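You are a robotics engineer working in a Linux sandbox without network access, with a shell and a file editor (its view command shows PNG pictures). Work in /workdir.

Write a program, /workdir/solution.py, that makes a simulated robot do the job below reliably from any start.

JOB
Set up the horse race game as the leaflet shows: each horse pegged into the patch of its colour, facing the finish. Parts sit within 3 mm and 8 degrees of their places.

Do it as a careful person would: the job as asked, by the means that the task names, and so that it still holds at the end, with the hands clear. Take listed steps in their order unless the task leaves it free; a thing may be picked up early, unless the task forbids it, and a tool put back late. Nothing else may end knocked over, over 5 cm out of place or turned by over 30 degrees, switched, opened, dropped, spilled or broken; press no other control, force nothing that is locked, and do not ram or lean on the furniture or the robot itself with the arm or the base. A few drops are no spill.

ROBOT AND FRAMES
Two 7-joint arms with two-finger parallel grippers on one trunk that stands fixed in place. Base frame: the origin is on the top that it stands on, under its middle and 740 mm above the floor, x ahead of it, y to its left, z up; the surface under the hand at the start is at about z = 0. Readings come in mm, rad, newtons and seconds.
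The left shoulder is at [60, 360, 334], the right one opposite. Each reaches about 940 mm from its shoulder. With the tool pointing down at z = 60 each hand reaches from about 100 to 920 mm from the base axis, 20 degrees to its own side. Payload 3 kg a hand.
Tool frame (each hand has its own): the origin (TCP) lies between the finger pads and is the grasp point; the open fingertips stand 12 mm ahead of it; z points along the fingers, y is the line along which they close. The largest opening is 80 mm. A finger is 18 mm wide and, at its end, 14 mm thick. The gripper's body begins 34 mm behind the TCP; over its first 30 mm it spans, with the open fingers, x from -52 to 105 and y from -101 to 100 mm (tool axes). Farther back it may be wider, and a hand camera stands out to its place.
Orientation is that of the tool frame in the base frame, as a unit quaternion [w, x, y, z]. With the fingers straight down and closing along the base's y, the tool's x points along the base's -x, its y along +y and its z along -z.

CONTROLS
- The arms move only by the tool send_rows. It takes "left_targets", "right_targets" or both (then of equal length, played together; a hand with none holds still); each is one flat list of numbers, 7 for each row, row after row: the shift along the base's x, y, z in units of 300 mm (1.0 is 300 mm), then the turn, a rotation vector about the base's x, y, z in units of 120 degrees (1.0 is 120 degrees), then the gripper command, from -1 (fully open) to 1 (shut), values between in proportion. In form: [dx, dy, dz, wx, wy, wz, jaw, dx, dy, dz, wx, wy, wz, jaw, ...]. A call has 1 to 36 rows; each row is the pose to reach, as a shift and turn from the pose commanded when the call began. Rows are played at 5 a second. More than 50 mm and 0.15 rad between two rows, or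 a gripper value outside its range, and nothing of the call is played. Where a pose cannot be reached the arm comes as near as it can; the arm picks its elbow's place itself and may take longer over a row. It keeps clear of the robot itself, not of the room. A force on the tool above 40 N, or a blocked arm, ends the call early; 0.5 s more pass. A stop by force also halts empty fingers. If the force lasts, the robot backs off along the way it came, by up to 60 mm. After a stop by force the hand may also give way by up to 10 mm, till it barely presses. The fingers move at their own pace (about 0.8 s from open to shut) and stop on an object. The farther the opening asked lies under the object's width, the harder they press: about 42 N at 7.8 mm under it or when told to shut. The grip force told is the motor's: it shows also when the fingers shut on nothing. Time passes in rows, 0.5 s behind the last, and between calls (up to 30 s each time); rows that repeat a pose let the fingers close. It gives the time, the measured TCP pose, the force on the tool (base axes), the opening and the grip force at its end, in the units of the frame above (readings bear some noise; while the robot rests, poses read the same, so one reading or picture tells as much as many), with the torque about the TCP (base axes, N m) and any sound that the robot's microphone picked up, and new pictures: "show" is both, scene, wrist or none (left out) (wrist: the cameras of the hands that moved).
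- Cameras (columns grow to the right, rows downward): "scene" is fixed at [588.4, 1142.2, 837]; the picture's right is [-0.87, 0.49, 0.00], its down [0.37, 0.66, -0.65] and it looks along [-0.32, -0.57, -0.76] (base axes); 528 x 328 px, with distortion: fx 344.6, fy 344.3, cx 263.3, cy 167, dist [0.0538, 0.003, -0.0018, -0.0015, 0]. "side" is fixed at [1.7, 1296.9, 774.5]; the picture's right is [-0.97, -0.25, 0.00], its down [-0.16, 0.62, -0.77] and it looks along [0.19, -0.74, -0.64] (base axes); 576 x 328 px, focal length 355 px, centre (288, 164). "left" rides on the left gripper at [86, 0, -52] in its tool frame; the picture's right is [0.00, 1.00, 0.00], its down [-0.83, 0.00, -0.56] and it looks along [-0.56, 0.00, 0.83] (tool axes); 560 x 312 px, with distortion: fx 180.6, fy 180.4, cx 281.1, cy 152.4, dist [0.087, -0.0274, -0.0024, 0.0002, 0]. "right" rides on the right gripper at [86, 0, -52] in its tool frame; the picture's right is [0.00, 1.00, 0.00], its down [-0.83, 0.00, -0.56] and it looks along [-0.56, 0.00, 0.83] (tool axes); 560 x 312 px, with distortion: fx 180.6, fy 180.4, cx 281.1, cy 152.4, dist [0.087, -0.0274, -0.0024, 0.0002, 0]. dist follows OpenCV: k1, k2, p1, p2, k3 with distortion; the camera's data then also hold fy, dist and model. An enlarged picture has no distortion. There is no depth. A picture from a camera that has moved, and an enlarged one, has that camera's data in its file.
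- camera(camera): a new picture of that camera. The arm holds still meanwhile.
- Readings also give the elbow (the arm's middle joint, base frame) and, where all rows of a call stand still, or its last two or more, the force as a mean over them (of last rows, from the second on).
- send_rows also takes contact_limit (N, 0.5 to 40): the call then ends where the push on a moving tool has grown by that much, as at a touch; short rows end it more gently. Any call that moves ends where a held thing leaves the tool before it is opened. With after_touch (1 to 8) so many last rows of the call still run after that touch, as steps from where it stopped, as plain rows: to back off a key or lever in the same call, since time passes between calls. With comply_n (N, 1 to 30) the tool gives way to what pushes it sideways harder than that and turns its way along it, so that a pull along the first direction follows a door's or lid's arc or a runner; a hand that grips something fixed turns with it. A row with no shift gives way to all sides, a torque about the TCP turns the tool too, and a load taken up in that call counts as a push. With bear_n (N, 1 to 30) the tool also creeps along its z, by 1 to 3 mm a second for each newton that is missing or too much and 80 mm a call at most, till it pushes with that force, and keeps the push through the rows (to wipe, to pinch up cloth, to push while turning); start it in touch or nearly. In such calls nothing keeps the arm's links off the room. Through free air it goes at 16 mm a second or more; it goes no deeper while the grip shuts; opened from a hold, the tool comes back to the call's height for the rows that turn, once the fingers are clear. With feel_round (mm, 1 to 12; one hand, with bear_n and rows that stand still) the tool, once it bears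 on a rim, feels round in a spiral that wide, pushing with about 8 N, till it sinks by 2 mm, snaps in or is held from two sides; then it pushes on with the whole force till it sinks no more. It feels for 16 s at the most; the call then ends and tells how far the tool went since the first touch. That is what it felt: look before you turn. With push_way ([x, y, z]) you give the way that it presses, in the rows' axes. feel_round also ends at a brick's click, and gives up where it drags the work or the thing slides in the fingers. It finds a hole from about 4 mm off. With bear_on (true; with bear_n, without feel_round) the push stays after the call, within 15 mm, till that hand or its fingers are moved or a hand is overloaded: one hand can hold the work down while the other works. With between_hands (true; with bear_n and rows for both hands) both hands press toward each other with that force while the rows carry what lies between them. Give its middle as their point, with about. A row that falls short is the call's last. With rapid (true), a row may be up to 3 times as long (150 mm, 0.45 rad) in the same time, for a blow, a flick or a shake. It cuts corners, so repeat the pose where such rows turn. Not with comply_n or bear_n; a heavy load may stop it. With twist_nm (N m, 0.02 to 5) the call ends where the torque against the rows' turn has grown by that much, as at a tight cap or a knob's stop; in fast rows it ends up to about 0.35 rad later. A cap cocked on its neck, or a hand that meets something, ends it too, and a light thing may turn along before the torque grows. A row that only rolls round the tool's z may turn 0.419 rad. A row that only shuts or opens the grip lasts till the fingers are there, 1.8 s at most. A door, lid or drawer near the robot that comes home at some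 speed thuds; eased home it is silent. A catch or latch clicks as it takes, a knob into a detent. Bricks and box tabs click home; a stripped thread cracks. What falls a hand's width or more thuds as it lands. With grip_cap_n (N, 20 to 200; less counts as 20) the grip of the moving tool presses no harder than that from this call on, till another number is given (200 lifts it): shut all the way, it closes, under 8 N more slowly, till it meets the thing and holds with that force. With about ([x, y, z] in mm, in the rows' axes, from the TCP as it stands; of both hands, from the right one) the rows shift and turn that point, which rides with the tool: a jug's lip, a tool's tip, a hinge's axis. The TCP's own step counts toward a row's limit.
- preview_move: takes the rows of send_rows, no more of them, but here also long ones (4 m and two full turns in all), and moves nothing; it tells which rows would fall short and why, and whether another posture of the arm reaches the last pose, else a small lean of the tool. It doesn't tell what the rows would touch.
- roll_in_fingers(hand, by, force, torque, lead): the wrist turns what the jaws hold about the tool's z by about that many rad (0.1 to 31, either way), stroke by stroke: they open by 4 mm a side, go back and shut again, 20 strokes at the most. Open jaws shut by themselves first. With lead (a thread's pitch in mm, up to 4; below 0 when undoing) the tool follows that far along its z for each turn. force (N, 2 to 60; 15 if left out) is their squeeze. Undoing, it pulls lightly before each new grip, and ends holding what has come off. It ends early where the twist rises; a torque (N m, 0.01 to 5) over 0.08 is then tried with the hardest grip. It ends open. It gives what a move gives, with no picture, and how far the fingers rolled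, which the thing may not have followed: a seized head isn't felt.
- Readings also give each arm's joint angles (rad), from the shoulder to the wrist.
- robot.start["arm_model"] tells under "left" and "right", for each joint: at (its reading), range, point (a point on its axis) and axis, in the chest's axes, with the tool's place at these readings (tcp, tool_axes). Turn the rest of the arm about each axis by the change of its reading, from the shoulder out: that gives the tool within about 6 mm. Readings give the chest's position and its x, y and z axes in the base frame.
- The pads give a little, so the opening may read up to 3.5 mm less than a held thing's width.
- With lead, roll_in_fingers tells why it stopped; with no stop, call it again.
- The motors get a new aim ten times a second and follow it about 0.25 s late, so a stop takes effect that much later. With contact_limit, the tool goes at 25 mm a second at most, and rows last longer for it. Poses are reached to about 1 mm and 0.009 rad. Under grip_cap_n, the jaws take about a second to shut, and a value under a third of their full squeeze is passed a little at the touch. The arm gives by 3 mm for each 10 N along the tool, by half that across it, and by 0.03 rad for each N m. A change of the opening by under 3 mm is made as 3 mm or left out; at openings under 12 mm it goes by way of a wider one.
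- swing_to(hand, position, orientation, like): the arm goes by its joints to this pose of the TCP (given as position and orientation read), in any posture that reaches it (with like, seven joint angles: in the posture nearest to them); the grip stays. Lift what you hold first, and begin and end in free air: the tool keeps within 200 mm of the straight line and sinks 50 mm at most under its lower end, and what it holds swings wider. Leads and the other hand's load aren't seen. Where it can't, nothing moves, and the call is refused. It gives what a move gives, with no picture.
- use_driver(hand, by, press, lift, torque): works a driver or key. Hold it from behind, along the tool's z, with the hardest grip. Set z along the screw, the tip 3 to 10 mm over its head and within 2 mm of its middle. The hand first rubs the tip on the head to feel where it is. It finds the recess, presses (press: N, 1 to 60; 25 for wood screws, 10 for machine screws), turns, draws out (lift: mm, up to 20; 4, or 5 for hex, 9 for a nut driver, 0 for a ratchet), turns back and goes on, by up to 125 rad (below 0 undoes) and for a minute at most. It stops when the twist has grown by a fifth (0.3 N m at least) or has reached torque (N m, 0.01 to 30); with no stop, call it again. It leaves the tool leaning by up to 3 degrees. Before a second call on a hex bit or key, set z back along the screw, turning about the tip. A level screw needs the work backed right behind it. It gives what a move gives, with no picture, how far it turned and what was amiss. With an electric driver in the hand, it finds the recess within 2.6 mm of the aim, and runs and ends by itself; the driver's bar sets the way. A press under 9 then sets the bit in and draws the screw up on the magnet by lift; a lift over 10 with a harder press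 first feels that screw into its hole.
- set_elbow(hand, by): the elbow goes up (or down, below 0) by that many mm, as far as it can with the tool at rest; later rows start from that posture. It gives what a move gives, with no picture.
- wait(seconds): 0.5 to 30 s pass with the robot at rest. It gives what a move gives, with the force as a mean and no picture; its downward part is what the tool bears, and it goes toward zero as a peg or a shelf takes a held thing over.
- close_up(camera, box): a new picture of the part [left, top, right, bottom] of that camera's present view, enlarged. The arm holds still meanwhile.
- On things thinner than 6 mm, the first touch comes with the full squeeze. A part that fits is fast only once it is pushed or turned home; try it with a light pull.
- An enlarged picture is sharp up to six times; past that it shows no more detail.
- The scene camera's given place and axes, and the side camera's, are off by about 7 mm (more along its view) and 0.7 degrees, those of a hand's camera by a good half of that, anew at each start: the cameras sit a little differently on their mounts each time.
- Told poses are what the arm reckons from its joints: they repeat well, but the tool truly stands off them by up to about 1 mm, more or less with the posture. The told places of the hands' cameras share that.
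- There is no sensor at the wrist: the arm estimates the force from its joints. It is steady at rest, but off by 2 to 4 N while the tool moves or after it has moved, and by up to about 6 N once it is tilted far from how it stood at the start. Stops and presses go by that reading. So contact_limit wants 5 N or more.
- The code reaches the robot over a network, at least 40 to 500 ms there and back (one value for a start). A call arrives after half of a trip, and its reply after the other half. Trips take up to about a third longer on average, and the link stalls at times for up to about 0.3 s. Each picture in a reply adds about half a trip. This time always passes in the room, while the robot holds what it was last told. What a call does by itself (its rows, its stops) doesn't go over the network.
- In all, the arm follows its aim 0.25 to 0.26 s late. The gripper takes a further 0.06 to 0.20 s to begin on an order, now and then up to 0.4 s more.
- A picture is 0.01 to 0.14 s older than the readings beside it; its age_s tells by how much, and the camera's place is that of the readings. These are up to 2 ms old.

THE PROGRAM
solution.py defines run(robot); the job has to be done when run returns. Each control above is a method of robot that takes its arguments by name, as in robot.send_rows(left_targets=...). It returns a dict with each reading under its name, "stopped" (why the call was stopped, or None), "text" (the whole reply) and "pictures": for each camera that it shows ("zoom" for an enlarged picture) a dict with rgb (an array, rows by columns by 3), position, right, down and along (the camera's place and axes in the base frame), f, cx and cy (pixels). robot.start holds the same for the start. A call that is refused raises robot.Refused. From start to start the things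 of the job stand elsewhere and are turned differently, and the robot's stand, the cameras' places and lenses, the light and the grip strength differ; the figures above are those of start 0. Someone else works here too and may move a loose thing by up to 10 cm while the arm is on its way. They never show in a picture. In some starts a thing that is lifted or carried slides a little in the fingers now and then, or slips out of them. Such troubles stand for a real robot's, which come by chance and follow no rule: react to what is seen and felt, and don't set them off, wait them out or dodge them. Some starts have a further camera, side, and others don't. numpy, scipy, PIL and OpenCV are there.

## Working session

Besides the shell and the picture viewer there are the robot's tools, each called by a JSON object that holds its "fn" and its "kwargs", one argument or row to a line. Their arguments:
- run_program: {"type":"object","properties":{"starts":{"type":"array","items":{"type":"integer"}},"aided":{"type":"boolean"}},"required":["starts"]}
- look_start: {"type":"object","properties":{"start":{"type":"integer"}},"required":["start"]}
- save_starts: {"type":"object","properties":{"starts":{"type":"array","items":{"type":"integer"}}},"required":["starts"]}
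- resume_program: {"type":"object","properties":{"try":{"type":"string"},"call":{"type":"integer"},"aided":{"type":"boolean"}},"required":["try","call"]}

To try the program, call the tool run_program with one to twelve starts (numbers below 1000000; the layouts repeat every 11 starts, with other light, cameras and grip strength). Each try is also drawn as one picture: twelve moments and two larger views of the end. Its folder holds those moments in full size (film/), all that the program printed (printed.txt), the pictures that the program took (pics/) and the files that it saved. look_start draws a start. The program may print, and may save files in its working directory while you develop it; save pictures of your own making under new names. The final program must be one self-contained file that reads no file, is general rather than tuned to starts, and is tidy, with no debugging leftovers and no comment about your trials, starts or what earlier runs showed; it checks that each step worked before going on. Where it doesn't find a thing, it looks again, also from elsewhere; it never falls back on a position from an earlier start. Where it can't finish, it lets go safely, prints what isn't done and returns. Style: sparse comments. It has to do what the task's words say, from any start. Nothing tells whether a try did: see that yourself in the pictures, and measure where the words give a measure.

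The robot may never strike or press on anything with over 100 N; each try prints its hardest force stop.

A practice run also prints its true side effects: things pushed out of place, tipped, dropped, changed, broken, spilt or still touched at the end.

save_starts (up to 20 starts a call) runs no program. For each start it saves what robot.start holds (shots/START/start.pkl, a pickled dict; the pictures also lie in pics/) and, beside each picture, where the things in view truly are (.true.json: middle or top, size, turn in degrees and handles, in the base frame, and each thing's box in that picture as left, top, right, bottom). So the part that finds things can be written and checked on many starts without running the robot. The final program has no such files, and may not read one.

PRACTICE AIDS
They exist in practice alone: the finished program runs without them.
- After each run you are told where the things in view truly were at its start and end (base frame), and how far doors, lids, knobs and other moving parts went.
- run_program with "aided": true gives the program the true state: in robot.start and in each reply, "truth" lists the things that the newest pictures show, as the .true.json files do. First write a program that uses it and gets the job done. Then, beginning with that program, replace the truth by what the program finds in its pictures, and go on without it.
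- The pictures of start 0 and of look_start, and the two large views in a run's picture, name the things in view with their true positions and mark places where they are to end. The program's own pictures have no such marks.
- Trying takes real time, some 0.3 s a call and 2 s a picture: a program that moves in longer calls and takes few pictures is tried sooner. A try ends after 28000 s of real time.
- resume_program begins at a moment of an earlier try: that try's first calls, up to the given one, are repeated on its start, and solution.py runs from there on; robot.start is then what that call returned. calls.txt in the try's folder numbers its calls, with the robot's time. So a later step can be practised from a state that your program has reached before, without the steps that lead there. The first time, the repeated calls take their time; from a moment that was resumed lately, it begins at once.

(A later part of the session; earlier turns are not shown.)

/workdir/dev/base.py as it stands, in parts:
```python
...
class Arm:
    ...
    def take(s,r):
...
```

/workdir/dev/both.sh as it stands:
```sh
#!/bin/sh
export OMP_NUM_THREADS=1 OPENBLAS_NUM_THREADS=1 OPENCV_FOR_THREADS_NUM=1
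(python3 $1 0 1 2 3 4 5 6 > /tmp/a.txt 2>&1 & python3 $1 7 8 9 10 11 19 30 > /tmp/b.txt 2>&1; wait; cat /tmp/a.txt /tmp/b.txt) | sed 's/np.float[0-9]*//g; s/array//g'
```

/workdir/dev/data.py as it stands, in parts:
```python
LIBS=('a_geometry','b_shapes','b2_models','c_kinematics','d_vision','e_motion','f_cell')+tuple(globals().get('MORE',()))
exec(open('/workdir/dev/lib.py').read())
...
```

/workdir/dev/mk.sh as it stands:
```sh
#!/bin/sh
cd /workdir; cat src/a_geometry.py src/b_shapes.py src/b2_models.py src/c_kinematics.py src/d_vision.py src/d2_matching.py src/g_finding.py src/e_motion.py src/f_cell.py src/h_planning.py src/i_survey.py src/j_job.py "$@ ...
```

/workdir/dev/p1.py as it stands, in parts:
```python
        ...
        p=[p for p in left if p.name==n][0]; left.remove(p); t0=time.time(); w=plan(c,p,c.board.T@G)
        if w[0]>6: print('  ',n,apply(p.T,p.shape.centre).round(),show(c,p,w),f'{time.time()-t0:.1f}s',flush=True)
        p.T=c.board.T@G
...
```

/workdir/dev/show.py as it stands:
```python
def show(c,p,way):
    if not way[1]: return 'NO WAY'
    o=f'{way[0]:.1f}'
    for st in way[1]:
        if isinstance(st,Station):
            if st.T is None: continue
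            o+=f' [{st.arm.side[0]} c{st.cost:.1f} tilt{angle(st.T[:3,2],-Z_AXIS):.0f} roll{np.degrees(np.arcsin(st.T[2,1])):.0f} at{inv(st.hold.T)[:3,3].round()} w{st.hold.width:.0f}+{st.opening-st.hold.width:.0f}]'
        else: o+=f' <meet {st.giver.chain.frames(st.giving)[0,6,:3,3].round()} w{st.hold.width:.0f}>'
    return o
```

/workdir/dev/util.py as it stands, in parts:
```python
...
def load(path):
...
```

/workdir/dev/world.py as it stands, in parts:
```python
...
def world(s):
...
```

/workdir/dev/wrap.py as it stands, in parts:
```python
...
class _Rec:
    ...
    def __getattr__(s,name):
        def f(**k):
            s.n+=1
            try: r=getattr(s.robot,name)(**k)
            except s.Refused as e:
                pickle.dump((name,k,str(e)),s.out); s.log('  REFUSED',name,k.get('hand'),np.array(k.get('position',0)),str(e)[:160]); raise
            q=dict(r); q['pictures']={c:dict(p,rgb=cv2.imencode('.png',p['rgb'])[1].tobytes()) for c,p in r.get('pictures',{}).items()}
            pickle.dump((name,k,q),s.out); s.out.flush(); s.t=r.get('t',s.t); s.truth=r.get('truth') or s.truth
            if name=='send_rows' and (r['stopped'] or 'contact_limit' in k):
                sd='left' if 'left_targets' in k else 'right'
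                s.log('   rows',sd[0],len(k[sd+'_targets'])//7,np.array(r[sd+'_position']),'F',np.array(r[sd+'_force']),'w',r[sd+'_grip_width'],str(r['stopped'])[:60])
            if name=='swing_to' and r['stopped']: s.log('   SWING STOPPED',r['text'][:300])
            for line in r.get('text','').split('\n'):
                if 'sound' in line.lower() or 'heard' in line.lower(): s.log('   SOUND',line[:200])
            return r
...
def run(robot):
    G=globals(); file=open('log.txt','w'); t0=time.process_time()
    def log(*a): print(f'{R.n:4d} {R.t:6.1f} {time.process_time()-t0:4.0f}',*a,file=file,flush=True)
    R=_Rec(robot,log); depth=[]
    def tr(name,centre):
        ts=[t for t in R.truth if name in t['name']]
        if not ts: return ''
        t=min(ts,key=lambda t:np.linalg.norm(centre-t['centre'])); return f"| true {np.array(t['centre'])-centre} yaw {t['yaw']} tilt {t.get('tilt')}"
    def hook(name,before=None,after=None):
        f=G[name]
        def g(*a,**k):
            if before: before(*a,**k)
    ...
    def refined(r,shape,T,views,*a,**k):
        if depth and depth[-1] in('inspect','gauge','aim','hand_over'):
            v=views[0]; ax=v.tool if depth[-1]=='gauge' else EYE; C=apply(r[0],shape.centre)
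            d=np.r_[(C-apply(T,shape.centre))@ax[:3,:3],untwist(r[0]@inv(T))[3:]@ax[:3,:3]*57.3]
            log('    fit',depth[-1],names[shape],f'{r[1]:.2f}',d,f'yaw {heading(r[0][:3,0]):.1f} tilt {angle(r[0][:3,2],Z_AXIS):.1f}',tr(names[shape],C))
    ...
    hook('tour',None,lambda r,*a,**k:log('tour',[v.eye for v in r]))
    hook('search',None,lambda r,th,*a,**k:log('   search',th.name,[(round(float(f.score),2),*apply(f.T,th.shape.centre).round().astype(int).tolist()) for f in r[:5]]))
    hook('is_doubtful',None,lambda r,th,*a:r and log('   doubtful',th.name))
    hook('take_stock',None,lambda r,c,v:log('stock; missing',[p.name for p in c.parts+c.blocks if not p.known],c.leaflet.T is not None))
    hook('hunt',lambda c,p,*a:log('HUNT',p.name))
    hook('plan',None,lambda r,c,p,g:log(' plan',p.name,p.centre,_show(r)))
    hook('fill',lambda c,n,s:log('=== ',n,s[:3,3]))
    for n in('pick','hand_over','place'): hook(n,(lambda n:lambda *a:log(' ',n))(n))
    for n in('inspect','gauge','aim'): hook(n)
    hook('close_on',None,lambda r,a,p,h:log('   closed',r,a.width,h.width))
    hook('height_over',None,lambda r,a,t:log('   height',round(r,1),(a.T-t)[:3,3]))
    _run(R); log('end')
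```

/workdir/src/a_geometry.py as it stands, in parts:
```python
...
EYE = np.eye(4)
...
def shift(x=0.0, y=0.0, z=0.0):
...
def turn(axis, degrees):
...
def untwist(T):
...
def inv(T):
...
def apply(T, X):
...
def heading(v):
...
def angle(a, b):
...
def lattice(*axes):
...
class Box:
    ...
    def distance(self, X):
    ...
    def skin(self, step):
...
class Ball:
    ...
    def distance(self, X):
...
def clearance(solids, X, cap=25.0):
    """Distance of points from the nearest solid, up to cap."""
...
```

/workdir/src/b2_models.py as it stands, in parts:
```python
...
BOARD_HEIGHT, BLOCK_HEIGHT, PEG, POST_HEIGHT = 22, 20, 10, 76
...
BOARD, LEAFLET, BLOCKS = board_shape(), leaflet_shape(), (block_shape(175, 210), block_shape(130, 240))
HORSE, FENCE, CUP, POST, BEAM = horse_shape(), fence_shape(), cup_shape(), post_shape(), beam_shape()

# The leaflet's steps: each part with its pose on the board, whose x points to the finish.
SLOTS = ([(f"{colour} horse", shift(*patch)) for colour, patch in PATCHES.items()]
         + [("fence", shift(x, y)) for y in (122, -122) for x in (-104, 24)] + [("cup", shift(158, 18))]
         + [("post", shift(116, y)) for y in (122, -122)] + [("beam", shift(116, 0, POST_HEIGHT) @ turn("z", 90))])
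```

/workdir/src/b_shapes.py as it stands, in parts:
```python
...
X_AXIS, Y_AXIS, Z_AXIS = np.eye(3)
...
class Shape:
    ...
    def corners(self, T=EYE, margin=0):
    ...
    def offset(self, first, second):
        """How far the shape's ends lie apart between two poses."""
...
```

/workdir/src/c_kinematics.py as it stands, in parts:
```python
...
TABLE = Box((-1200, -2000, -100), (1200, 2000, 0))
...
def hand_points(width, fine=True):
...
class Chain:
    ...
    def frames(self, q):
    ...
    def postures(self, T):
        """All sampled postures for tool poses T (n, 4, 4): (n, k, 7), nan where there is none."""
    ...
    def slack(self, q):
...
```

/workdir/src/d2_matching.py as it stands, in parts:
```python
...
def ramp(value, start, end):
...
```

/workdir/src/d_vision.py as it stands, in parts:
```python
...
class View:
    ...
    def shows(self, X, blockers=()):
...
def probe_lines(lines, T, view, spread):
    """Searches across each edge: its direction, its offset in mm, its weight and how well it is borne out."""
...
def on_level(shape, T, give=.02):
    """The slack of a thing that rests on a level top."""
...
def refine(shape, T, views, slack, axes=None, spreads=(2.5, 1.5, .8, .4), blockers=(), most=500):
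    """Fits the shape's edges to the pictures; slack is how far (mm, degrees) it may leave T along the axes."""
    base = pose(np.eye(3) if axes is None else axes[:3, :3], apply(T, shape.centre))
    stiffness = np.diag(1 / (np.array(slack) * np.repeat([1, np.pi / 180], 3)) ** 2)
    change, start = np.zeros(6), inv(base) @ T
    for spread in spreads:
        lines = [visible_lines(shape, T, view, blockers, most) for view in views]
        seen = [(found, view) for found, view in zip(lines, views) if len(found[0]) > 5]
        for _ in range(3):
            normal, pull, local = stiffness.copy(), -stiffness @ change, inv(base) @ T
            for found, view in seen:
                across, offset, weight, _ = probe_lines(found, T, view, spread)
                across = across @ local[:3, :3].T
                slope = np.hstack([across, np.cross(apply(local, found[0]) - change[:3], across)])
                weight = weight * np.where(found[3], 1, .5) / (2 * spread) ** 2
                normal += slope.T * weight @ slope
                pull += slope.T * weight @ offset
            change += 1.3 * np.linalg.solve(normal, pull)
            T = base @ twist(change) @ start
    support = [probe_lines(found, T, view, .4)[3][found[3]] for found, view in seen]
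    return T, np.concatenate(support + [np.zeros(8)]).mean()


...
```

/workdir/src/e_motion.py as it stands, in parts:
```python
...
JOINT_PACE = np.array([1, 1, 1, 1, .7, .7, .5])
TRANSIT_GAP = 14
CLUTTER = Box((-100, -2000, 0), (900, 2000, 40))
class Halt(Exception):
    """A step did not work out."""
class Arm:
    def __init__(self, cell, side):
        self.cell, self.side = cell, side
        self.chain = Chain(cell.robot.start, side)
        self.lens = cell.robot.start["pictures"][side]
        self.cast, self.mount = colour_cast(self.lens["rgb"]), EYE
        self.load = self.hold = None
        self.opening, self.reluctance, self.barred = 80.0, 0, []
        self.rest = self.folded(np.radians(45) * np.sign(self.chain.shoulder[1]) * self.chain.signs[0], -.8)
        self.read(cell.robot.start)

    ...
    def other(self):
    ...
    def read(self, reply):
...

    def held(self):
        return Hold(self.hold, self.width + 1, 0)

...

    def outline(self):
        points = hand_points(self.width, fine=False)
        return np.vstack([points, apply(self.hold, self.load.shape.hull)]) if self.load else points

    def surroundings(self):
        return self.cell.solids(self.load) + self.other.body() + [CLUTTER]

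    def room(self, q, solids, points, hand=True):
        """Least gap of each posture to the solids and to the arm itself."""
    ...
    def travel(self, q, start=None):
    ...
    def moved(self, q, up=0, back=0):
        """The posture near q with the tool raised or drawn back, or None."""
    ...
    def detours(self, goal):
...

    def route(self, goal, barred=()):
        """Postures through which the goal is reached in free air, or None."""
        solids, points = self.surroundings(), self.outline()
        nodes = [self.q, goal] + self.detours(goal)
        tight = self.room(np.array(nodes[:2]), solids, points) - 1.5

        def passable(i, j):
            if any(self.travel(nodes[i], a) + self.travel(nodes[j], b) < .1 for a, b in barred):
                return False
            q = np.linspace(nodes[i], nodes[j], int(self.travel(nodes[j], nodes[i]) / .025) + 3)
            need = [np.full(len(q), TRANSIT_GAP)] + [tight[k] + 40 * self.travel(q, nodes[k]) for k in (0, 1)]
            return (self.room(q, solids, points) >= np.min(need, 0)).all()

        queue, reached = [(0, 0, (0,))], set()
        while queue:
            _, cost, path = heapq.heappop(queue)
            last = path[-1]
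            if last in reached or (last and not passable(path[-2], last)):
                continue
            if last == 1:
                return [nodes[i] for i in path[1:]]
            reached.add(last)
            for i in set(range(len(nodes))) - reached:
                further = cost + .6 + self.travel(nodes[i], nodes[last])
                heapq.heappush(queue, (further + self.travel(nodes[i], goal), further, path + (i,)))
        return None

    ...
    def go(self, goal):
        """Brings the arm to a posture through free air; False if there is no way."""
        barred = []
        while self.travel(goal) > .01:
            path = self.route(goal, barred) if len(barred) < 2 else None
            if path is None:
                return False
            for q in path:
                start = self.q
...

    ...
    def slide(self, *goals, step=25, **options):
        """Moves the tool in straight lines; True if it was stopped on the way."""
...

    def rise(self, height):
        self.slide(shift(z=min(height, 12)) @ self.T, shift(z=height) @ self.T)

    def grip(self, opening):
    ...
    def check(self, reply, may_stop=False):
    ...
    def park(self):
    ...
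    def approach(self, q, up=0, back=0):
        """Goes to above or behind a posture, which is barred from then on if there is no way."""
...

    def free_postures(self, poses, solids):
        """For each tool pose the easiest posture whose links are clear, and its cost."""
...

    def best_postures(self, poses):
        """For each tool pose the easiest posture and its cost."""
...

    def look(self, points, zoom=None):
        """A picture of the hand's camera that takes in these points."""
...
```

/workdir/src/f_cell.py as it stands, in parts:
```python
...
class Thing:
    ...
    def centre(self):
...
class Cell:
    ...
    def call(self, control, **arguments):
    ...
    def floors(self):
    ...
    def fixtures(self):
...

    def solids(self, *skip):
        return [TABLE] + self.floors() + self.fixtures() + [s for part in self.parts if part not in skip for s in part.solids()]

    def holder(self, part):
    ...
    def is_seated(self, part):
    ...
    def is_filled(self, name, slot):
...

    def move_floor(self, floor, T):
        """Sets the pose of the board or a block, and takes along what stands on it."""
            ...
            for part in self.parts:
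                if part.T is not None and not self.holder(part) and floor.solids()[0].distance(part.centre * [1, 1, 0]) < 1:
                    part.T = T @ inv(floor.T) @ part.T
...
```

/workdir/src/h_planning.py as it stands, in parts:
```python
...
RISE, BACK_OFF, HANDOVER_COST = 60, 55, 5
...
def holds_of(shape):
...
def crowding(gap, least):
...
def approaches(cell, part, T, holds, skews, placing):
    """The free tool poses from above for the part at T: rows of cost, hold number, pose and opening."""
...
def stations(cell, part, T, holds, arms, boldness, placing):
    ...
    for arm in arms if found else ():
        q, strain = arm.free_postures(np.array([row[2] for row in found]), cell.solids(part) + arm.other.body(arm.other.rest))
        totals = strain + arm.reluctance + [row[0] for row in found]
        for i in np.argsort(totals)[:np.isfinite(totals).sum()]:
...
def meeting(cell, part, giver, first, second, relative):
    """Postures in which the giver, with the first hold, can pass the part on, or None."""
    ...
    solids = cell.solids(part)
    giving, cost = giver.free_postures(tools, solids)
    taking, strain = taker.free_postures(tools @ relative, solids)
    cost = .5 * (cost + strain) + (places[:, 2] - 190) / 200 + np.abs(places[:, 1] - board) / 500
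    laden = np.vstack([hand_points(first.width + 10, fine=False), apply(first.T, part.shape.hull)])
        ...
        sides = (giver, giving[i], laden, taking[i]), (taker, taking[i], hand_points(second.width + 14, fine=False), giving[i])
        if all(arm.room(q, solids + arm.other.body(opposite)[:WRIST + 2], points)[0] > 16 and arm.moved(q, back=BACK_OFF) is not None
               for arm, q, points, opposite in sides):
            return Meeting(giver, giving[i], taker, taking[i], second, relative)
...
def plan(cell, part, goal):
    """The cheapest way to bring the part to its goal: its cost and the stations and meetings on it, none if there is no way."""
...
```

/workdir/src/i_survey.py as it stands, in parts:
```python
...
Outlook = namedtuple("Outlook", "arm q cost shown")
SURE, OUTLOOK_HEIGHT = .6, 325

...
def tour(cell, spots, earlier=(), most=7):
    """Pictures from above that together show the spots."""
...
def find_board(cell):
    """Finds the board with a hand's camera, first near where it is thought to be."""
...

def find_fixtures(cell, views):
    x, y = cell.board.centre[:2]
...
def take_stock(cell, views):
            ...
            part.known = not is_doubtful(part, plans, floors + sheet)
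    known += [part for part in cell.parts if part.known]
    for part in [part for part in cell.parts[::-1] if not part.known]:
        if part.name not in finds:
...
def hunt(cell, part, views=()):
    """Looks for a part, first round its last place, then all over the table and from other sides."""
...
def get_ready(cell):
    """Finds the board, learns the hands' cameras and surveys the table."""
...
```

```bash
cd /workdir && ls runs/016_start3; cut -c1-330 runs/016_start3/log.txt | grep -i "feel\|sank" | head -20; tail -45 solution.py | cut -c1-200; sed -n '600,640p' runs/015_start3/log.txt | cut -c1-200
```

```text
calls.txt
film
film.png
log.txt
pics
printed.txt
solution.py
feel 0 0 0 -> [ 0.1  0.3 -0.2] [0.2 0.1 0. ] t 4.3 F [ 1.  -2.2 -0.1] stopped in row 2 (left hand): it sank and bears again, or is held from two sides; the commanded pose is now the measured one
feel 0.7 0 0 -> [-0.4  1.  -0.3] [ 0.1  0.1 -0.3] t 7.1 F [-0.1 -1.3 -0.1] stopped in row 2 (left hand): it sank and bears again, or is held from two sides; the commanded pose is now the measured one
feel -1.2 0 0 -> [-0.2  0.9 -0.4] [0. 0. 0.] t 5.3 F [ 0.3 -1.5 -0.1] stopped in row 2 (left hand): it sank and bears again, or is held from two sides; the commanded pose is now the measured one
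feel 0 1.2 0 -> [ 0.6  1.3 -0.4] [-0.   0.6 -0.5] t 7.4 F [ 0.5 -2.5 -1.7] stopped in row 2 (left hand): it sank and bears again, or is held from two sides; the commanded pose is now the measured one
feel 0 -1.8 0 -> [-0.1  1.1 -0.4] [ 0.2 -0.1 -0.7] t 6.9 F [ 0.5 -1.  -1.6] stopped in row 2 (left hand): it sank and bears again, or is held from two sides; the commanded pose is now the measured one
feel 2 1 0 -> [-0.2  0.3 -0.9] [-0.2  0.3 -0.2] t 6.8 F [ 0.4 -1.6  2.3] stopped in row 2 (left hand): it sank and bears again, or is held from two sides; the commanded pose is now the measured one
feel 0.5 0 3 -> [-1.   0.4  0.6] [-0.4 -0.8  1.4] t 6.8 F [-0.7 -1.1 -0.4] stopped in row 2 (left hand): it sank and bears again, or is held from two sides; the commanded pose is now the measured one
import numpy as np
from scipy.spatial.transform import Rotation as Ro
np.set_printoptions(precision=1,suppress=True,linewidth=200)
def run(robot):
    S=dict(r=robot.start); log=open('log.txt','w')
    P=lambda: np.array(S['r']['left_position']); O=lambda: Ro.from_quat(np.roll(S['r']['left_orientation'],-1))
    R0=O(); seat=np.array([238.3,97.3,43.1])
    def go(pts,yaw=0,**k):
        w=(Ro.from_rotvec([0,0,np.radians(yaw)])*R0*O().inv()).as_rotvec()/np.radians(120)
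        t=S['r']['t']; S['r']=robot.send_rows(left_targets=[float(v) for p in pts for v in [*((p-P())/300),*w,1]],**k); return S['r']['t']-t
    for method in 'plain20 comply feel bear'.split():
      for dx,dy,yaw in ((0,0,0),(.7,0,0),(-1.2,0,0),(0,1.2,0),(0,-1.8,0),(2,1,0),(.5,0,3)):
        at=lambda z: seat+[dx,dy,z]
        go([P()+[0,0,4],at(20)],yaw); go([at(15)],yaw)
        if method=='plain20': t=go([at(z) for z in(12,9,6,3,0,-3,-6)],yaw,contact_limit=20)
        if method=='comply': t=go([at(z) for z in(12,10,8,6,3,0,-3)],yaw,contact_limit=14,comply_n=2)
        if method in('feel','bear'):
            t=go([at(z) for z in(12,9,6,3,0,-3)],yaw,contact_limit=6); print('   first',P()-seat,file=log)
            k=dict(feel_round=3) if method=='feel' else dict(comply_n=2)
            t+=go([P()]*(2 if method=='feel' else 10),yaw,bear_n=10,push_way=[0,0,-1],**k)
        r=S['r']; print(method,dx,dy,yaw,'->',P()-seat,np.degrees((O()*R0.inv()).as_rotvec()),f't {t:.1f} F',np.array(r['left_force']),r['stopped'],file=log,flush=True)
        if method=='feel' or dx==.7: print('      ',r['text'][:420].replace('\n',' | '),file=log)
    go([P()+[0,0,4],seat+[0,0,20]]); robot.close_up(camera='left',box=[140,60,420,216])
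 516  757.9  100 ===  beam [116.   0.  76.]
 516  757.9  101  plan beam [ 354.3 -354.3   13. ] 1.1 [r c0.2 tilt0 roll0 at[-55.   0.  18.] w16+14] [r c0.0 tilt0 roll0 at[-55.   0.  18.] w16+7]
 516  757.9  101   pick
 522  770.9  101     fit inspect beam 0.40 [-5.6 -7.   0.1 -0.   0.   0.3] yaw 4.8 tilt 0.0 | true [50.3 20.4 -0.1] yaw -85.0 tilt 0
 522  770.9  101 HUNT beam
 530  779.5  102 tour [array([ 264.5, -622.2,  345.3]), array([ 521.9, -613.9,  367.2])]
 530  779.5  104    search beam [(1.12, 400, -341, 13), (0.77, 400, -336, 8), (0.62, 400, -340, 8), (0.44, 400, -348, 13)]
 530  779.5  104 stock; missing [] True
 530  779.5  104  plan beam [ 399.9 -341.2   13. ] 1.2 [r c0.1 tilt0 roll-0 at[-75.   0.  18.] w16+14] [r c0.0 tilt0 roll0 at[-75.   0.  18.] w16+7]
 530  779.5  104   pick
 534  786.1  104     fit inspect beam 0.81 [-2.2  0.4 -0.6  0.  -0.1  0.1] yaw 4.9 tilt 0.1 | true [ 1.3 -0.2  0.6] yaw -85.0 tilt 0
 535  789.7  104    rows r 4 [ 472.5 -334.9   17.5] F [-0.2 -1.   1.4] w 30.0 None
 536  790.8  104    closed True 16.0 16
 538  792.1  104     fit gauge beam 0.74 [-0.9  0.2  1.9  0.1 -0.1  0.1] yaw -175.0 tilt 0.1 | true [2.3 0.7 2.1] yaw -85.0 tilt 0
 538  792.1  104  plan beam [ 396.8 -341.6   70. ] 0.0 [r c0.0 tilt0 roll0 at[-76.  -0.  21.] w17+7]
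 538  792.1  104   place
 540  794.3  104     fit gauge beam 0.76 [ 0.1  0.2 -2.5 -0.  -1.1 -0.1] yaw -175.9 tilt 0.9 | true [ 1.8  0.3 -0.5] yaw -86.0 tilt 1
 540  794.3  104     fit aim board 0.62 [-0.1 -0.   0.3  0.2  0.3  0.1] yaw -86.1 tilt 0.1 | true [ 0.3 -0.5  0.9] yaw -86.0 tilt 0
 540  794.3  104  plan beam [339.5 -78.9 172.7] 0.0 [r c0.0 tilt2 roll0 at[-76.  -1.  20.] w17+7]
 540  794.3  104   place
 542  796.4  105     fit gauge beam 0.76 [-0.1 -0.1 -0.  -0.  -0.1 -0. ] yaw -176.0 tilt 0.2 | true [1.7 0.3 0.1] yaw -86.0 tilt 1
 542  796.4  105     fit aim board 0.62 [-0.   0.4  0.2  0.1  0.3  0. ] yaw -86.1 tilt 0.1 | true [ 0.2 -0.9  1. ] yaw -86.0 tilt 0
 543  799.3  105    rows r 2 [415.4 -73.7 135.1] F [ 1.7  0.  -0.1] w 16.0 None
 544  799.3  105     fit gauge beam 0.73 [-0.1 -0.1  2.4  0.   1.3  0.1] yaw -176.1 tilt 1.5 | true [ 1.9 -0.1  2. ] yaw -86.0 tilt 2
 544  799.3  105     fit aim board 0.64 [-0.   0.3  0.   0.2  0.3  0. ] yaw -86.1 tilt 0.1 | true [ 0.2 -0.8  1.2] yaw -86.0 tilt 0
 545  801.9  105    rows r 7 [416.9 -72.7 114.8] F [ 0.4 -0.7  5.2] w 16.0 None
 545  801.9  105    height -1.8 [ 0.7  1.2 -2.1]
 545  801.9  105    height -1.8 [ 0.7  1.2 -2.1]
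 548  804.8  105     fit inspect beam 0.71 [ 0.7  0.5 -1.  -0.   0.3  0.1] yaw 4.0 tilt 0.1 | true [0.2 0.6 1. ] yaw -86.0 tilt 0
 550  809.5  105 end
```

```bash
cd /workdir && python3 - <<'EOF'
import re
def sub(path, old, new, count=1):
    s=open(path).read(); assert old in s, (path, old); open(path,'w').write(s.replace(old,new,count))

# lengthwise support
sub('src/d_vision.py','''    support = [probe_lines(found, T, view, .4)[3][found[3]] for found, view in seen]
    return T, np.concatenate(support + [np.zeros(8)]).mean()
''','''    probes = [np.column_stack(probe_lines(found, T, view, .4))[found[3]] for found, view in seen]
    lengthwise, support = np.vstack(probes + [np.zeros((8, 6))])[:, [0, 5]].T
    return T, min(support.mean(), .3 + (support @ lengthwise ** 2 + 1) / (lengthwise @ lengthwise + 1))
''')
sub('src/d_vision.py','''    """Fits the shape's edges to the pictures; slack is how far (mm, degrees) it may leave T along the axes."""''',
'''    """Fits the shape's edges to the pictures: its pose, and how well the edges, those of its ends too, are borne out.

    Slack is how far (mm, degrees) it may leave T along the axes.
    """''')

M='src/e_motion.py'
sub(M,'''        self.load = self.hold = None
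''','''        self.load = self.hold = self.grasp = None
''')
sub(M,'''    def held(self):''','''    def take(self, part, hold):
        self.load, self.hold, self.grasp = part, hold, hold

    def held(self):''')
sub(M,'''    def outline(self):''','''    def berth(self, q=None):
        """The arm as the other one has to pass it: the robot wants more room round a shoulder."""
        body = self.body(q)
        pedestal = [Ball(self.chain.shoulder * [1, 1, 0] + z * Z_AXIS, 84) for z in (70, 130, 180)]
        return body + pedestal + [Ball(ball.centre, ball.extent + 15) for ball in body[:UPPER_ARM]]

    def outline(self):''')
sub(M,'''self.cell.solids(self.load) + self.other.body() + [CLUTTER]''','''self.cell.solids(self.load) + self.other.berth() + [CLUTTER]''')
sub(M,'''    def route(self, goal, barred=()):
        """Postures through which the goal is reached in free air, or None."""
        solids, points = self.surroundings(), self.outline()
        nodes = [self.q, goal] + self.detours(goal)
''','''    def byways(self, goal):
        """Free postures scattered round both ends of a way and between them."""
        centres = np.repeat([self.q, goal, self.q, goal, (self.q + goal) / 2], 60, 0)
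        spread = np.repeat([.12, .12, .35, .35, .5], 60)[:, None] / JOINT_PACE
        q = centres + spread * np.random.default_rng(0).normal(size=centres.shape)
        free = (self.chain.strain(q) < 6) & (self.chain.slack(q).min(1) > .1)
        free &= self.room(q, self.surroundings(), self.outline()) > TRANSIT_GAP + 6
        return [posture for group, keep in zip(np.split(q, 5), np.split(free, 5)) for posture in group[keep][:6]]

    def route(self, goal, between, barred):
        """Those of the postures between through which the goal is reached in free air, or None."""
        solids, points = self.surroundings(), self.outline()
        nodes = [self.q, goal] + between
''')
sub(M,'''            path = self.route(goal, barred) if len(barred) < 2 else None
            if path is None:
''','''            between = self.detours(goal)
            path = len(barred) < 3 and (self.route(goal, between, barred) or self.route(goal, between + self.byways(goal), barred))
            if not path:
''')
sub(M,'''    def rise(self, height):''','''    def feel_down(self):
        """Bears down lightly and feels round for a hole."""
        rows = self.rows(np.array([self.T] * 2))
        self.check(self.cell.call("send_rows", **rows, bear_n=10, feel_round=3, push_way=[0, 0, -1]), may_stop=True)

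    def rise(self, height):''')
s=open(M).read()
a=s.index('    def free_postures'); b=s.index('    def best_postures')
s=s[:a]+'''    def free_postures(self, poses, before, solids):
        """For each tool pose the easiest posture that is clear there and at the pose before it, and its cost."""
        options, earlier = self.chain.postures(poses), self.chain.postures(before)
        strain = np.maximum(self.chain.strain(options), self.chain.strain(earlier))
        strain[self.travel(options, earlier) > .7] = np.inf
        for barred in self.barred:
            strain[self.travel(options, barred) < .2] = np.inf
            strain[np.linalg.norm((poses - self.chain.frames(barred)[0, 6])[:, :3, 3], axis=1) < 80] += 2.5
        q, cost = options[:, 0].copy(), np.full(len(poses), np.inf)
        for choice in strain.argsort(1).T[[0, 3, 7, 12]]:
            rows = np.flatnonzero(strain[np.arange(len(poses)), choice] < np.minimum(cost, 14))
            if len(rows):
                gap = np.minimum(self.room(options[rows, choice[rows]], solids, PALM_CORNERS[::2], hand=False),
                                 self.room(earlier[rows, choice[rows]], solids, PALM_CORNERS[::2]) + 3)
                trial = strain[rows, choice[rows]] + 2 * crowding(gap * .4, 2)
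                better = rows[trial < cost[rows]]
                q[better], cost[better] = options[better, choice[better]], trial[trial < cost[rows]]
        return q, cost + 4 * ramp(np.linalg.norm(poses[:, :2, 3] - self.other.chain.shoulder[:2], axis=1), 330, 170)

'''+s[b:]
open(M,'w').write(s)

P='src/h_planning.py'
sub(P,'''        q, strain = arm.free_postures(np.array([row[2] for row in found]), cell.solids(part) + arm.other.body(arm.other.rest))
''','''        tools = np.array([row[2] for row in found])
        q, strain = arm.free_postures(tools, shift(z=RISE) @ tools, cell.solids(part) + arm.other.berth(arm.other.rest))
''')
sub(P,'''    giving, cost = giver.free_postures(tools, solids)
    taking, strain = taker.free_postures(tools @ relative, solids)
''','''    giving, cost = giver.free_postures(tools, tools @ shift(z=-BACK_OFF), solids)
    taking, strain = taker.free_postures(tools @ relative, tools @ relative @ shift(z=-BACK_OFF), solids)
''')
sub(P,'''        if all(arm.room(q, solids + arm.other.body(opposite)[:WRIST + 2], points)[0] > 16 and arm.moved(q, back=BACK_OFF) is not None
               for arm, q, points, opposite in sides):''','''        if all(arm.room(q, solids + arm.other.body(opposite)[:WRIST + 2], points)[0] > 16 for arm, q, points, opposite in sides):''')
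EOF
cat > src/j_job.py <<'EOF'


# ---------------------------------------------------------------- handling the parts

BORNE_OUT, TOUCH = .42, 8
HELD_FAST, HELD_LOOSELY = (1, .6, 1, .8, .5, .8), (5, .6, 5, .8, 8, .8)


def obstructions(cell, part):
    return cell.floors() + cell.leaflet.solids()[:1] + [solid for other in cell.parts if other is not part for solid in other.solids()]


def inspect(arm, part):
    """Fits a resting part to a new picture: the picture, and its pose there or None."""
    view = arm.look(part.shape.corners(part.T, 18))
    T, support = refine(part.shape, part.T, [view], on_level(part.shape, part.T, .6), blockers=obstructions(arm.cell, part))
    return view, T if support > BORNE_OUT and part.shape.offset(T, part.T) < 8 else None


def gauge(arm, view):
    """Measures how the held part lies between the fingers; it counts as slid only where that fits clearly better."""
    part, blockers = arm.load, obstructions(arm.cell, arm.load)

    def fit(slack, x=0, z=0, pitch=0):
        start = view.tool @ shift(x, 0, z) @ turn("y", pitch) @ arm.grasp
        T, support = refine(part.shape, start, [view], slack, view.tool, blockers=blockers)
        return support, inv(view.tool) @ T

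    support, hold = fit(HELD_FAST)
    slips = [(0, 0, 0), (4, 0, 0), (-4, 0, 0), (0, 4, 0), (0, -4, 0), (0, 0, 7), (0, 0, -7)]
    if support < BORNE_OUT + .1:
        slips += list(lattice((0, -9, 9), (0, -9, 9), (0, -14, 14, -28, 28)))
    better, slid = max((fit(HELD_LOOSELY, *slip) for slip in slips), key=lambda pair: pair[0])
    if better > max(support + .06, BORNE_OUT):
        arm.take(part, slid)
    elif support > BORNE_OUT:
        arm.hold = hold
    part.T = arm.T @ arm.hold


def close_on(arm, hold):
    """Shuts the fingers; True if what they have is as wide as meant."""
    opening = arm.opening
    arm.grip(0)
    if -4.5 < arm.width - hold.width < 3:
        return True
    arm.grip(opening)
    return False


def pick(cell, part, station):
    arm = station.arm
    arm.other.park()
    arm.grip(station.opening)
    arm.approach(station.q, up=RISE)
    view, seen = inspect(arm, part)
    if seen is None:
        return hunt(cell, part, [view])
    target = seen @ inv(part.T) @ station.T @ inv(view.tool) @ arm.T
    arm.slide(shift(z=RISE - 8) @ target, target, contact_limit=TOUCH)
    if arm.T[2, 3] - target[2, 3] > 3.5 or not close_on(arm, station.hold):
        arm.rise(RISE)
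        arm.barred.append(station.q)
        part.known = False
        raise Halt(f"the {part.name} was missed")
    arm.take(part, station.hold.T)
    arm.rise(RISE)
    gauge(arm, arm.look(part.shape.corners(part.T, 12)))


def hand_over(cell, part, meeting):
    giver, taker = meeting.giver, meeting.taker
    taker.park()
    taker.grip(meeting.hold.width + 14)
    giver.approach(meeting.giving)
    taker.approach(meeting.taking, back=BACK_OFF)
    planned = giver.hold
    gauge(giver, giver.look(part.shape.corners(part.T, 12)))
    if part.shape.offset(planned, giver.hold) > 5:
        return
    view = taker.look(part.shape.corners(part.T, 15))
    seen, support = refine(part.shape, part.T, [view], (2, 2, 2, .6, .6, .6), giver.T)
    target = (seen if support > BORNE_OUT else part.T) @ inv(planned) @ meeting.T @ inv(view.tool) @ taker.T
    taker.slide(target @ shift(z=8 - BACK_OFF), target, contact_limit=TOUCH)
    if np.linalg.norm((taker.T - target)[:3, 3]) > 3.5 or not close_on(taker, meeting.hold):
        taker.slide(taker.T @ shift(z=-BACK_OFF), contact_limit=2 * TOUCH)
        taker.barred.append(meeting.taking)
        raise Halt(f"the {part.name} was not handed over")
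    giver.load = None
    taker.take(part, inv(meeting.T) @ planned)
    giver.grip(giver.width + 11)
    giver.slide(giver.T @ shift(z=-BACK_OFF), contact_limit=2 * TOUCH)
    giver.park()
    gauge(taker, taker.look(part.shape.corners(part.T, 12)))


def aim(arm, seat):
    """The tool pose that brings the held part to a pose on the board, by one picture of both."""
    cell, part = arm.cell, arm.load
    view = arm.look(np.vstack([part.shape.corners(part.T, 6), part.shape.corners(cell.board.T @ seat, 30)]))
    gauge(arm, view)
    blockers = [solid for other in cell.parts for solid in other.solids()]
    board, support = refine(BOARD, cell.board.T, [view], (5, 5, 1, .15, .15, 2), blockers=blockers, most=900)
    if support < BORNE_OUT or np.linalg.norm(((board - cell.board.T) @ seat)[:3, 3]) > 6:
        arm.rise(RISE)
        find_board(cell)
        raise Halt("the board was not where it had been")
    cell.move_floor(cell.board, shift(*board[:2, 3], cell.board.T[2, 3]) @ turn("z", heading(board[:3, 0])))
    return board @ seat @ inv(arm.hold) @ inv(view.tool) @ arm.T


def height_over(arm, target):
    """How far the higher end of the held part is from being down."""
    ends = apply(arm.hold, arm.load.shape.corners())
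    return (apply(arm.T, ends) - apply(target, ends))[:, 2].max()


def insert(arm, target):
    """Lowers the held part onto its place, feeling for the holes if it stands on their rims; True once it is down."""
    arm.slide(shift(z=PEG + 3) @ target, shift(z=-4) @ target, step=4, contact_limit=6)
    if 3 < height_over(arm, target) < PEG + 4:
        arm.feel_down()
    return height_over(arm, target) < 4


def release(arm, opening):
    arm.load = None
    arm.grip(opening)
    arm.rise(RISE)


def place(cell, part, slot, station):
    arm = station.arm
    seat = inv(cell.board.T) @ station.T @ station.hold.T
    arm.other.park()
    arm.approach(station.q, up=RISE)
    target = aim(arm, seat)
    for _ in range(3):
        if part.shape.offset(station.hold.T, arm.hold) > 5:
            return arm.rise(max(0, target[2, 3] + RISE - arm.T[2, 3]))
        arm.slide(shift(z=max(0, PEG + 5 - height_over(arm, target))) @ arm.T, shift(z=PEG + 9) @ target, contact_limit=2 * TOUCH)
        target = aim(arm, seat)
        if insert(arm, target):
            release(arm, station.opening)
            part.T = cell.board.T @ slot
            return confirm(cell, part, [arm.look(part.shape.corners(part.T, 18))])
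    arm.rise(RISE)
    arm.barred.append(station.q)
    raise Halt(f"the {part.name} did not go in")


def confirm(cell, part, views):
    """Checks that a part is down in its place. Else it is noted where it stands on a rim, or as not known."""
    shape, seat, reach = part.shape, part.T, PEG_REACH[part.shape]
    leans = [np.degrees(np.arcsin(side * PEG / (2 * reach))) for side in (1, -1) if reach]
    guesses = [EYE, shift(z=PEG)] + [shift(z=PEG / 2) @ turn("y", lean) for lean in leans]
    blockers = obstructions(cell, part)
    fits = [refine(shape, seat @ guess, views, (2, 2, 1, .5, .5, 1), seat, blockers=blockers) for guess in guesses]
    T, support = max(fits, key=lambda fit: fit[1])
    if fits[0][1] < max(BORNE_OUT, support - .06) or shape.offset(fits[0][0], seat) > 4:
        part.T, part.known = T, support > BORNE_OUT + .1 and shape.offset(T, seat) > 4


def set_aside(cell, arm):
    """Lays the held part down on the empty middle of the track."""
    part, outline = arm.load, arm.outline()
    hand = hand_points(arm.width + 15, fine=False)
    tools = np.array([cell.board.T @ shift(x, y) @ turn("z", bearing) @ DOWNWARD @ turn("y", tilt) for x, y, bearing, tilt in
                      lattice((10, 50), (-40, 0, 40), np.arange(0, 360, 30), (0, -30, 30, -55, 55))])
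    lowest = apply(tools, apply(arm.hold, part.shape.hull))[..., 2].min(1)
    tools[:, 2, 3] += BOARD_HEIGHT - lowest
    others = [solid for other in cell.parts if other is not part for solid in other.solids()]
    q, cost = arm.free_postures(tools, shift(z=RISE) @ tools, cell.solids(part) + arm.other.berth(arm.other.rest))
    cost += (crowding(clearance(others, apply(tools, outline), 30).min(1) / 3, 1) + 3 * (1 + tools[:, 2, 2])
             + (BOARD_HEIGHT + 2 - apply(tools, hand)[..., 2].min(1)).clip(0) / 3)
    arm.other.park()
    if cost.min() == np.inf:
        raise Halt(f"there is no room to lay down the {part.name}")
    arm.approach(q[cost.argmin()], up=RISE)
    arm.slide(shift(z=-RISE - 15) @ arm.T, contact_limit=6)
    part.known = False
    release(arm, min(80, arm.width + 15))


# ---------------------------------------------------------------- the job

def choose(cell, name, goal):
    """The part of this name that is easiest to bring to the goal, and the way; strays on the board come first."""
    parts = [part for part in cell.parts if part.name == name and not cell.is_seated(part)]
    parts = [part for part in parts if cell.holder(part)] or parts
    if not any(part.known for part in parts):
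        hunt(cell, parts[0])
    best = np.inf, [], None
    for part in sorted((part for part in parts if part.known), key=lambda part: np.linalg.norm(part.centre - goal[:3, 3])):
        if best[0] > HANDOVER_COST + 2:
            cost, steps = plan(cell, part, goal)
            best = min(best, (cost - 30 * cell.stands_on(part, cell.board), steps, part), key=lambda way: way[0])
    if not best[1]:
        raise Halt(f"there is no way to bring the {name} to its place")
    return best[2], best[1]


def advance(cell, name, slot):
    """Takes the next step towards having a part in this slot."""
    for part in cell.parts:
        if part.T is not None and not part.known:
            return hunt(cell, part)
    part, steps = choose(cell, name, cell.board.T @ slot)
    if not cell.holder(part):
        pick(cell, part, steps[0])
    elif len(steps) > 2:
        hand_over(cell, part, steps[1])
    else:
        place(cell, part, slot, steps[1])


def attempt(step, *arguments):
    try:
        step(*arguments)
    except Halt as trouble:
        print("Setback:", trouble)
        return False
    return True


def fill(cell, name, slot):
    """Works at a slot till it is filled or too much has gone wrong, and ends with empty hands."""
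    for arm in cell.arms:
        arm.barred.clear()
    setbacks = 0
    for _ in range(24):
        if not cell.is_filled(name, slot) and setbacks < 5:
            setbacks += not attempt(advance, cell, name, slot)
    for arm in cell.arms * 3:
        if arm.load:
            attempt(set_aside, cell, arm)


def review(cell):
    """Checks the board and each part on it from above."""
    seated = [part for part in cell.parts if cell.is_seated(part)]
    views = tour(cell, np.array([part.centre for part in seated])) if seated else []
    if views:
        board, support = refine(BOARD, cell.board.T, views, on_level(BOARD, cell.board.T), most=900,
                                blockers=[solid for part in cell.parts for solid in part.solids()])
        if support < BORNE_OUT:
            find_board(cell)
        else:
            cell.move_floor(cell.board, board)
    for part in seated:
        telling = [view for view in views if view.shows(apply(part.T, part.shape.hull), obstructions(cell, part)).mean() > .45]
        if telling:
            confirm(cell, part, telling)


def unfilled(cell):
    return [(name, slot) for name, slot in SLOTS if not cell.is_filled(name, slot)]


def run(robot):
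    cell = Cell(robot)
    try:
        get_ready(cell)
        for _ in range(3):
            for name, slot in unfilled(cell):
                if name != "beam" or all(step[0] != "post" for step in unfilled(cell)):
                    fill(cell, name, slot)
            attempt(review, cell)
            if not unfilled(cell):
                break
    except (Halt, robot.Refused) as trouble:
        print("Stopped:", trouble)
    for arm in cell.arms:
        attempt(arm.park)
    undone = ", ".join(name for name, _ in unfilled(cell))
    print(f"Not set up: {undone}" if undone else "The game is set up.")
EOF
python3 - <<'EOF'
def sub(path, old, new, count=1):
    s=open(path).read(); assert old in s, (path, old); open(path,'w').write(s.replace(old,new,count))
sub('/workdir/src/b2_models.py','''
# The leaflet's steps''','''PEG_REACH = {HORSE: 16, FENCE: 48, CUP: 0, POST: 0, BEAM: 122}

# The leaflet's steps''')
C='/workdir/src/f_cell.py'
sub(C,'''    def move_floor(''','''    def stands_on(self, part, floor):
        return part.T is not None and not self.holder(part) and floor.solids()[0].distance(part.centre * [1, 1, 0]) < 2

    def move_floor(''')
sub(C,'''if part.T is not None and not self.holder(part) and floor.solids()[0].distance(part.centre * [1, 1, 0]) < 1:''','''if self.stands_on(part, floor):''')
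EOF
```

```text
(no output)
```

```bash
cd /workdir && python3 - <<'EOF'
def sub(path, old, new, count=1):
    s=open(path).read(); assert old in s, (path, old); open(path,'w').write(s.replace(old,new,count))
def cut(path, a, b, new=''):
    s=open(path).read(); i=s.index(a); j=s.index(b,i); open(path,'w').write(s[:i]+new+s[j:])
J='src/j_job.py'; I='src/i_survey.py'; C='src/f_cell.py'
cut(J,'def confirm(','def set_aside(')
cut(J,'def obstructions(','def inspect(')
sub(J,'''BORNE_OUT, TOUCH = .42, 8
''','''TOUCH = 8
''')
sub(J,'obstructions(arm.cell, part)','arm.cell.obstructions(part)')
sub(J,'obstructions(arm.cell, arm.load)','arm.cell.obstructions(arm.load)')
sub(J,'''            return confirm(cell, part, [arm.look(part.shape.corners(part.T, 18))])
''','''            part.known = check_seat(cell, part, part.T, [arm.look(part.shape.corners(part.T, 18))])
            return
''')
sub(J,'''        telling = [view for view in views if view.shows(apply(part.T, part.shape.hull), obstructions(cell, part)).mean() > .45]
        if telling:
            confirm(cell, part, telling)
''','''        part.known = check_seat(cell, part, part.T, views)
''')
sub(J,'''def unfilled(cell):
    return [(name, slot) for name, slot in SLOTS if not cell.is_filled(name, slot)]


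''','')
s=open(J).read().replace('unfilled(cell)','cell.unfilled()').replace('[solid for other in cell.parts for solid in other.solids()]','cell.part_solids()').replace('[solid for part in cell.parts for solid in part.solids()]','cell.part_solids()').replace('[solid for other in cell.parts if other is not part for solid in other.solids()]','cell.part_solids(part)'); open(J,'w').write(s)
s=open(I).read().replace('[solid for part in cell.parts for solid in part.solids()]','cell.part_solids()'); open(I,'w').write(s)
sub(C,'''    def solids(self, *skip):
        return [TABLE] + self.floors() + self.fixtures() + [s for part in self.parts if part not in skip for s in part.solids()]
''','''    def part_solids(self, but=None):
        return [solid for part in self.parts if part is not but for solid in part.solids()]

    def solids(self, but=None):
        return [TABLE] + self.floors() + self.fixtures() + self.part_solids(but)

    def obstructions(self, part):
        return self.floors() + self.leaflet.solids()[:1] + self.part_solids(part)
''')
sub(C,'''    def stands_on(''','''    def unfilled(self):
        return [(name, slot) for name, slot in SLOTS if not self.is_filled(name, slot)]

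    def stands_on(''')
sub(I,'SURE, OUTLOOK_HEIGHT = .6, 325','SURE, BORNE_OUT, OUTLOOK_HEIGHT = .6, .42, 325')
sub(I,'''def find_fixtures(''','''def check_seat(cell, part, seat, views):
    """Whether the pictures show the part down in this seat or standing on its rims; if so, its pose is noted."""
    shape, reach, blockers = part.shape, PEG_REACH[part.shape], cell.obstructions(part)
    shares = [view.shows(apply(seat, shape.skin[::20]), blockers).mean() for view in views]
    views = [view for view, share in zip(views, shares) if share > max(.15, .7 * max(shares))]
    leans = [shift(z=PEG / 2) @ turn("y", np.degrees(np.arcsin(side * PEG / (2 * reach)))) for side in (1, -1) if reach]
    fits = [refine(shape, seat @ guess, views, (2, 2, 1, .5, .5, 1), seat, blockers=blockers) for guess in [EYE, shift(z=PEG)] + leans]
    T, support = max(fits, key=lambda fit: fit[1])
    if fits[0][1] > max(BORNE_OUT, support - .06) and shape.offset(fits[0][0], seat) < 4:
        part.T = seat
    elif support > BORNE_OUT + .1:
        part.T = T
    else:
        return False
    return True


def find_fixtures(''')
sub(I,'''    known += [part for part in cell.parts if part.known]
''','''    for name, slot in cell.unfilled() if cell.surveyed else ():
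        lost = [part for part in cell.parts if part.name == name and not part.known]
        if lost and not any(part.known and part.shape.offset(part.T, cell.board.T @ slot) < 15 for part in cell.parts):
            lost[0].known = check_seat(cell, lost[0], cell.board.T @ slot, views)
    known += [part for part in cell.parts if part.known]
''')
W='dev/wrap.py'
sub(W,"hook('close_on',None,lambda r,a,p,h:","hook('close_on',None,lambda r,a,h:")
sub(W,"    hook('height_over',None,lambda r,a,t:log('   height',round(r,1),(a.T-t)[:3,3]))","""    hook('insert',None,lambda r,a,t:log('   INSERT',r,round(height_over(a,t),1),(a.T-t)[:3,3]))
    def gauged(r,a,v):
        d=a.hold@inv(a.grasp); C=a.load.centre
        log('    gauge',' '.join(f'{s:.2f}' for s in sup[:8]),f'n{len(sup)} {max(sup):.2f}','SLID' if a.grasp is not held[0] else '',(a.hold-held[0])[:3,3],(untwist(a.hold@inv(held[0]))*_K)[3:],f'tilt {angle(a.load.T[:3,2],Z_AXIS):.1f}',tr(names[a.load.shape],C))
    def gauging(a,v): sup.clear(); held[:]=[a.grasp]
    hook('gauge',gauging,gauged)
    hook('check_seat',lambda *a:sup.clear(),lambda r,c,p,seat,v:log('    seat',p.name,r,p.T is seat,' '.join(f'{s:.2f}' for s in sup),tr(names[p.shape],apply(seat,p.shape.centre))))
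    hook('review',lambda c:log('REVIEW')); hook('set_aside',lambda *a:log('SET ASIDE'))""")
sub(W,"    for n in('inspect','gauge','aim'): hook(n)","    for n in('inspect','aim'): hook(n)")
sub(W,"        if depth and depth[-1] in('inspect','gauge','aim','hand_over'):","        sup.append(r[1])\n        if depth and depth[-1] in('inspect','aim','hand_over','review'):")
sub(W,"R=_Rec(robot,log); depth=[]","R=_Rec(robot,log); depth=[]; sup=[]; held=[]")
sub(W,"(r['stopped'] or 'contact_limit' in k)","r['stopped']")
sub(W,"str(r['stopped'])[:60]","str(r['stopped']).split('):')[-1][:50]")
EOF
dev/mk.sh dev/wrap.py; python3 -c "
import time;t=time.time();exec(open('solution.py').read());print(time.time()-t)"
sed -i "s/'d_vision','e_motion'/'d_vision','d2_matching','e_motion'/" dev/data.py
sed -i 's/if w\[0\]>6/if w[0]>9/' dev/p1.py; time sh dev/both.sh dev/p1.py
```

```text
0.9334001541137695
[438, 496, 115, 247, 162] 1.4377543926239014
start 1 [361. 276.]
   time 31
start 2 [335. 180.]
   time 32
start 3 [333.  36.]
   time 20
start 4 [310. 385.]
   fence [549.  95.  20.] 13.7 [r c0.2 tilt15 roll0 at[-24.   0.  19.] w8+14] <meet [390. 273. 176.] w10> [l c6.1 tilt60 roll0 at[52.  0. 27.] w10+7] 5.4s
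   time 25
start 5 [343. 383.]
   purple horse [184. 678.   7.] 16.2 [l c0.7 tilt0 roll-0 at[-3. -8. 15.] w30+14] <meet [485. 315. 186.] w10> [r c6.2 tilt60 roll0 at[14.  0. 26.] w10+7] 1.5s
   time 21
start 6 [325. 272.]
   time 36
[438, 496, 115, 247, 162] 1.3845844268798828
start 7 [335. 380.]
   black horse [178. 645.   6.] 21.3 [l c4.4 tilt1 roll-1 at[-3. -8. 15.] w30+15] <meet [393. 310. 183.] w50> <meet [471. 300. 185.] w10> [l c3.0 tilt30 roll0 at[ 0. -0. 22.] w10+7] 2.6s
   purple horse [135. 489.  25.] 12.3 [l c9.2 tilt15 roll0 at[-10.   0.  23.] w10+32] [l c2.7 tilt15 roll0 at[-10.   0.  23.] w10+7] 11.2s
   time 37
start 9 [339. 478.]
   time 30
start 10 [318. -27.]
   time 20
start 11 [319. 469.]
   fence [110. 222.   5.] NO WAY 5.4s
   fence [122. 536.  20.] 10.8 [l c5.7 tilt15 roll0 at[ 0.  0. 19.] w10+14] [l c4.9 tilt15 roll0 at[ 0.  0. 19.] w10+7] 7.2s
   time 31
start 19 [ 341. -512.]
   purple horse [ 138. -474.   25.] 12.8 [r c8.5 tilt17 roll-8 at[-10.  -0.  23.] w10+34] [r c3.7 tilt15 roll0 at[-10.  -0.  23.] w10+7] 11.6s
   fence [ 116. -596.   20.] 9.6 [r c1.9 tilt15 roll0 at[25.  0. 23.] w8+14] [r c7.4 tilt17 roll8 at[25.  0. 23.] w8+7] 4.8s
   time 44
real	2m49.308s
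user	5m19.147s
sys	0m10.889s
```

```bash
cd /workdir && cat > dev/p3.py <<'EOF'
exec(open('/workdir/dev/show.py').read())
MORE=('h_planning',)
exec(open('/workdir/dev/world.py').read())
c=world(11)
p=[p for p in c.parts if p.name=='fence' and p.centre[2]<8][0]; print(p.T)
holds=holds_of(FENCE)
for b in range(3):
    found=approaches(c,p,p.T,holds,SKEWS[b],False); print(b,len(found))
    tools=np.array([r[2] for r in found])
    for arm in c.arms:
        for nm,S in(('berth',arm.other.berth(arm.other.rest)),('body',arm.other.body(arm.other.rest))):
            q,cost=arm.free_postures(tools,shift(z=RISE)@tools,c.solids(p)+S); i=np.argsort(cost+[r[0] for r in found])[:3]
            print(arm.side,nm,np.isfinite(cost).sum(),cost[i],[round(found[k][0],1) for k in i],q[i[0]],tools[i[0],:3,2])
for n,G in SLOTS[6:10]: print(show(c,p,plan(c,p,c.board.T@G)))
EOF
python3 dev/p3.py
```

```text
[[  0.61  -0.     0.79 102.31]
 [  0.79   0.    -0.61 227.96]
 [  0.     1.     0.     5.  ]
 [  0.     0.     0.     1.  ]]
0 2
left berth 0 [inf inf] [np.float64(0.7), np.float64(0.7)] [nan nan nan nan nan nan nan] [ 0. -0. -1.]
left body 0 [inf inf] [np.float64(0.7), np.float64(0.7)] [nan nan nan nan nan nan nan] [ 0. -0. -1.]
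right berth 0 [inf inf] [np.float64(0.7), np.float64(0.7)] [nan nan nan nan nan nan nan] [ 0. -0. -1.]
right body 2 [6.36 6.36] [np.float64(0.7), np.float64(0.7)] [ 1.44  0.61  0.05  2.15 -0.07  0.38 -2.5 ] [ 0. -0. -1.]
1 2
left berth 0 [inf inf] [np.float64(0.7), np.float64(0.7)] [nan nan nan nan nan nan nan] [ 0. -0. -1.]
left body 0 [inf inf] [np.float64(0.7), np.float64(0.7)] [nan nan nan nan nan nan nan] [ 0. -0. -1.]
right berth 0 [inf inf] [np.float64(0.7), np.float64(0.7)] [nan nan nan nan nan nan nan] [ 0. -0. -1.]
right body 2 [6.36 6.36] [np.float64(0.7), np.float64(0.7)] [ 1.44  0.61  0.05  2.15 -0.07  0.38 -2.5 ] [ 0. -0. -1.]
2 4
left berth 0 [inf inf inf] [np.float64(0.7), np.float64(0.7), np.float64(2.6)] [nan nan nan nan nan nan nan] [ 0. -0. -1.]
left body 0 [inf inf inf] [np.float64(0.7), np.float64(0.7), np.float64(2.6)] [nan nan nan nan nan nan nan] [ 0. -0. -1.]
right berth 0 [inf inf inf] [np.float64(0.7), np.float64(0.7), np.float64(2.6)] [nan nan nan nan nan nan nan] [ 0. -0. -1.]
right body 2 [6.36 6.36  inf] [np.float64(0.7), np.float64(0.7), np.float64(2.6)] [ 1.44  0.61  0.05  2.15 -0.07  0.38 -2.5 ] [ 0. -0. -1.]
NO WAY
NO WAY
NO WAY
NO WAY
```

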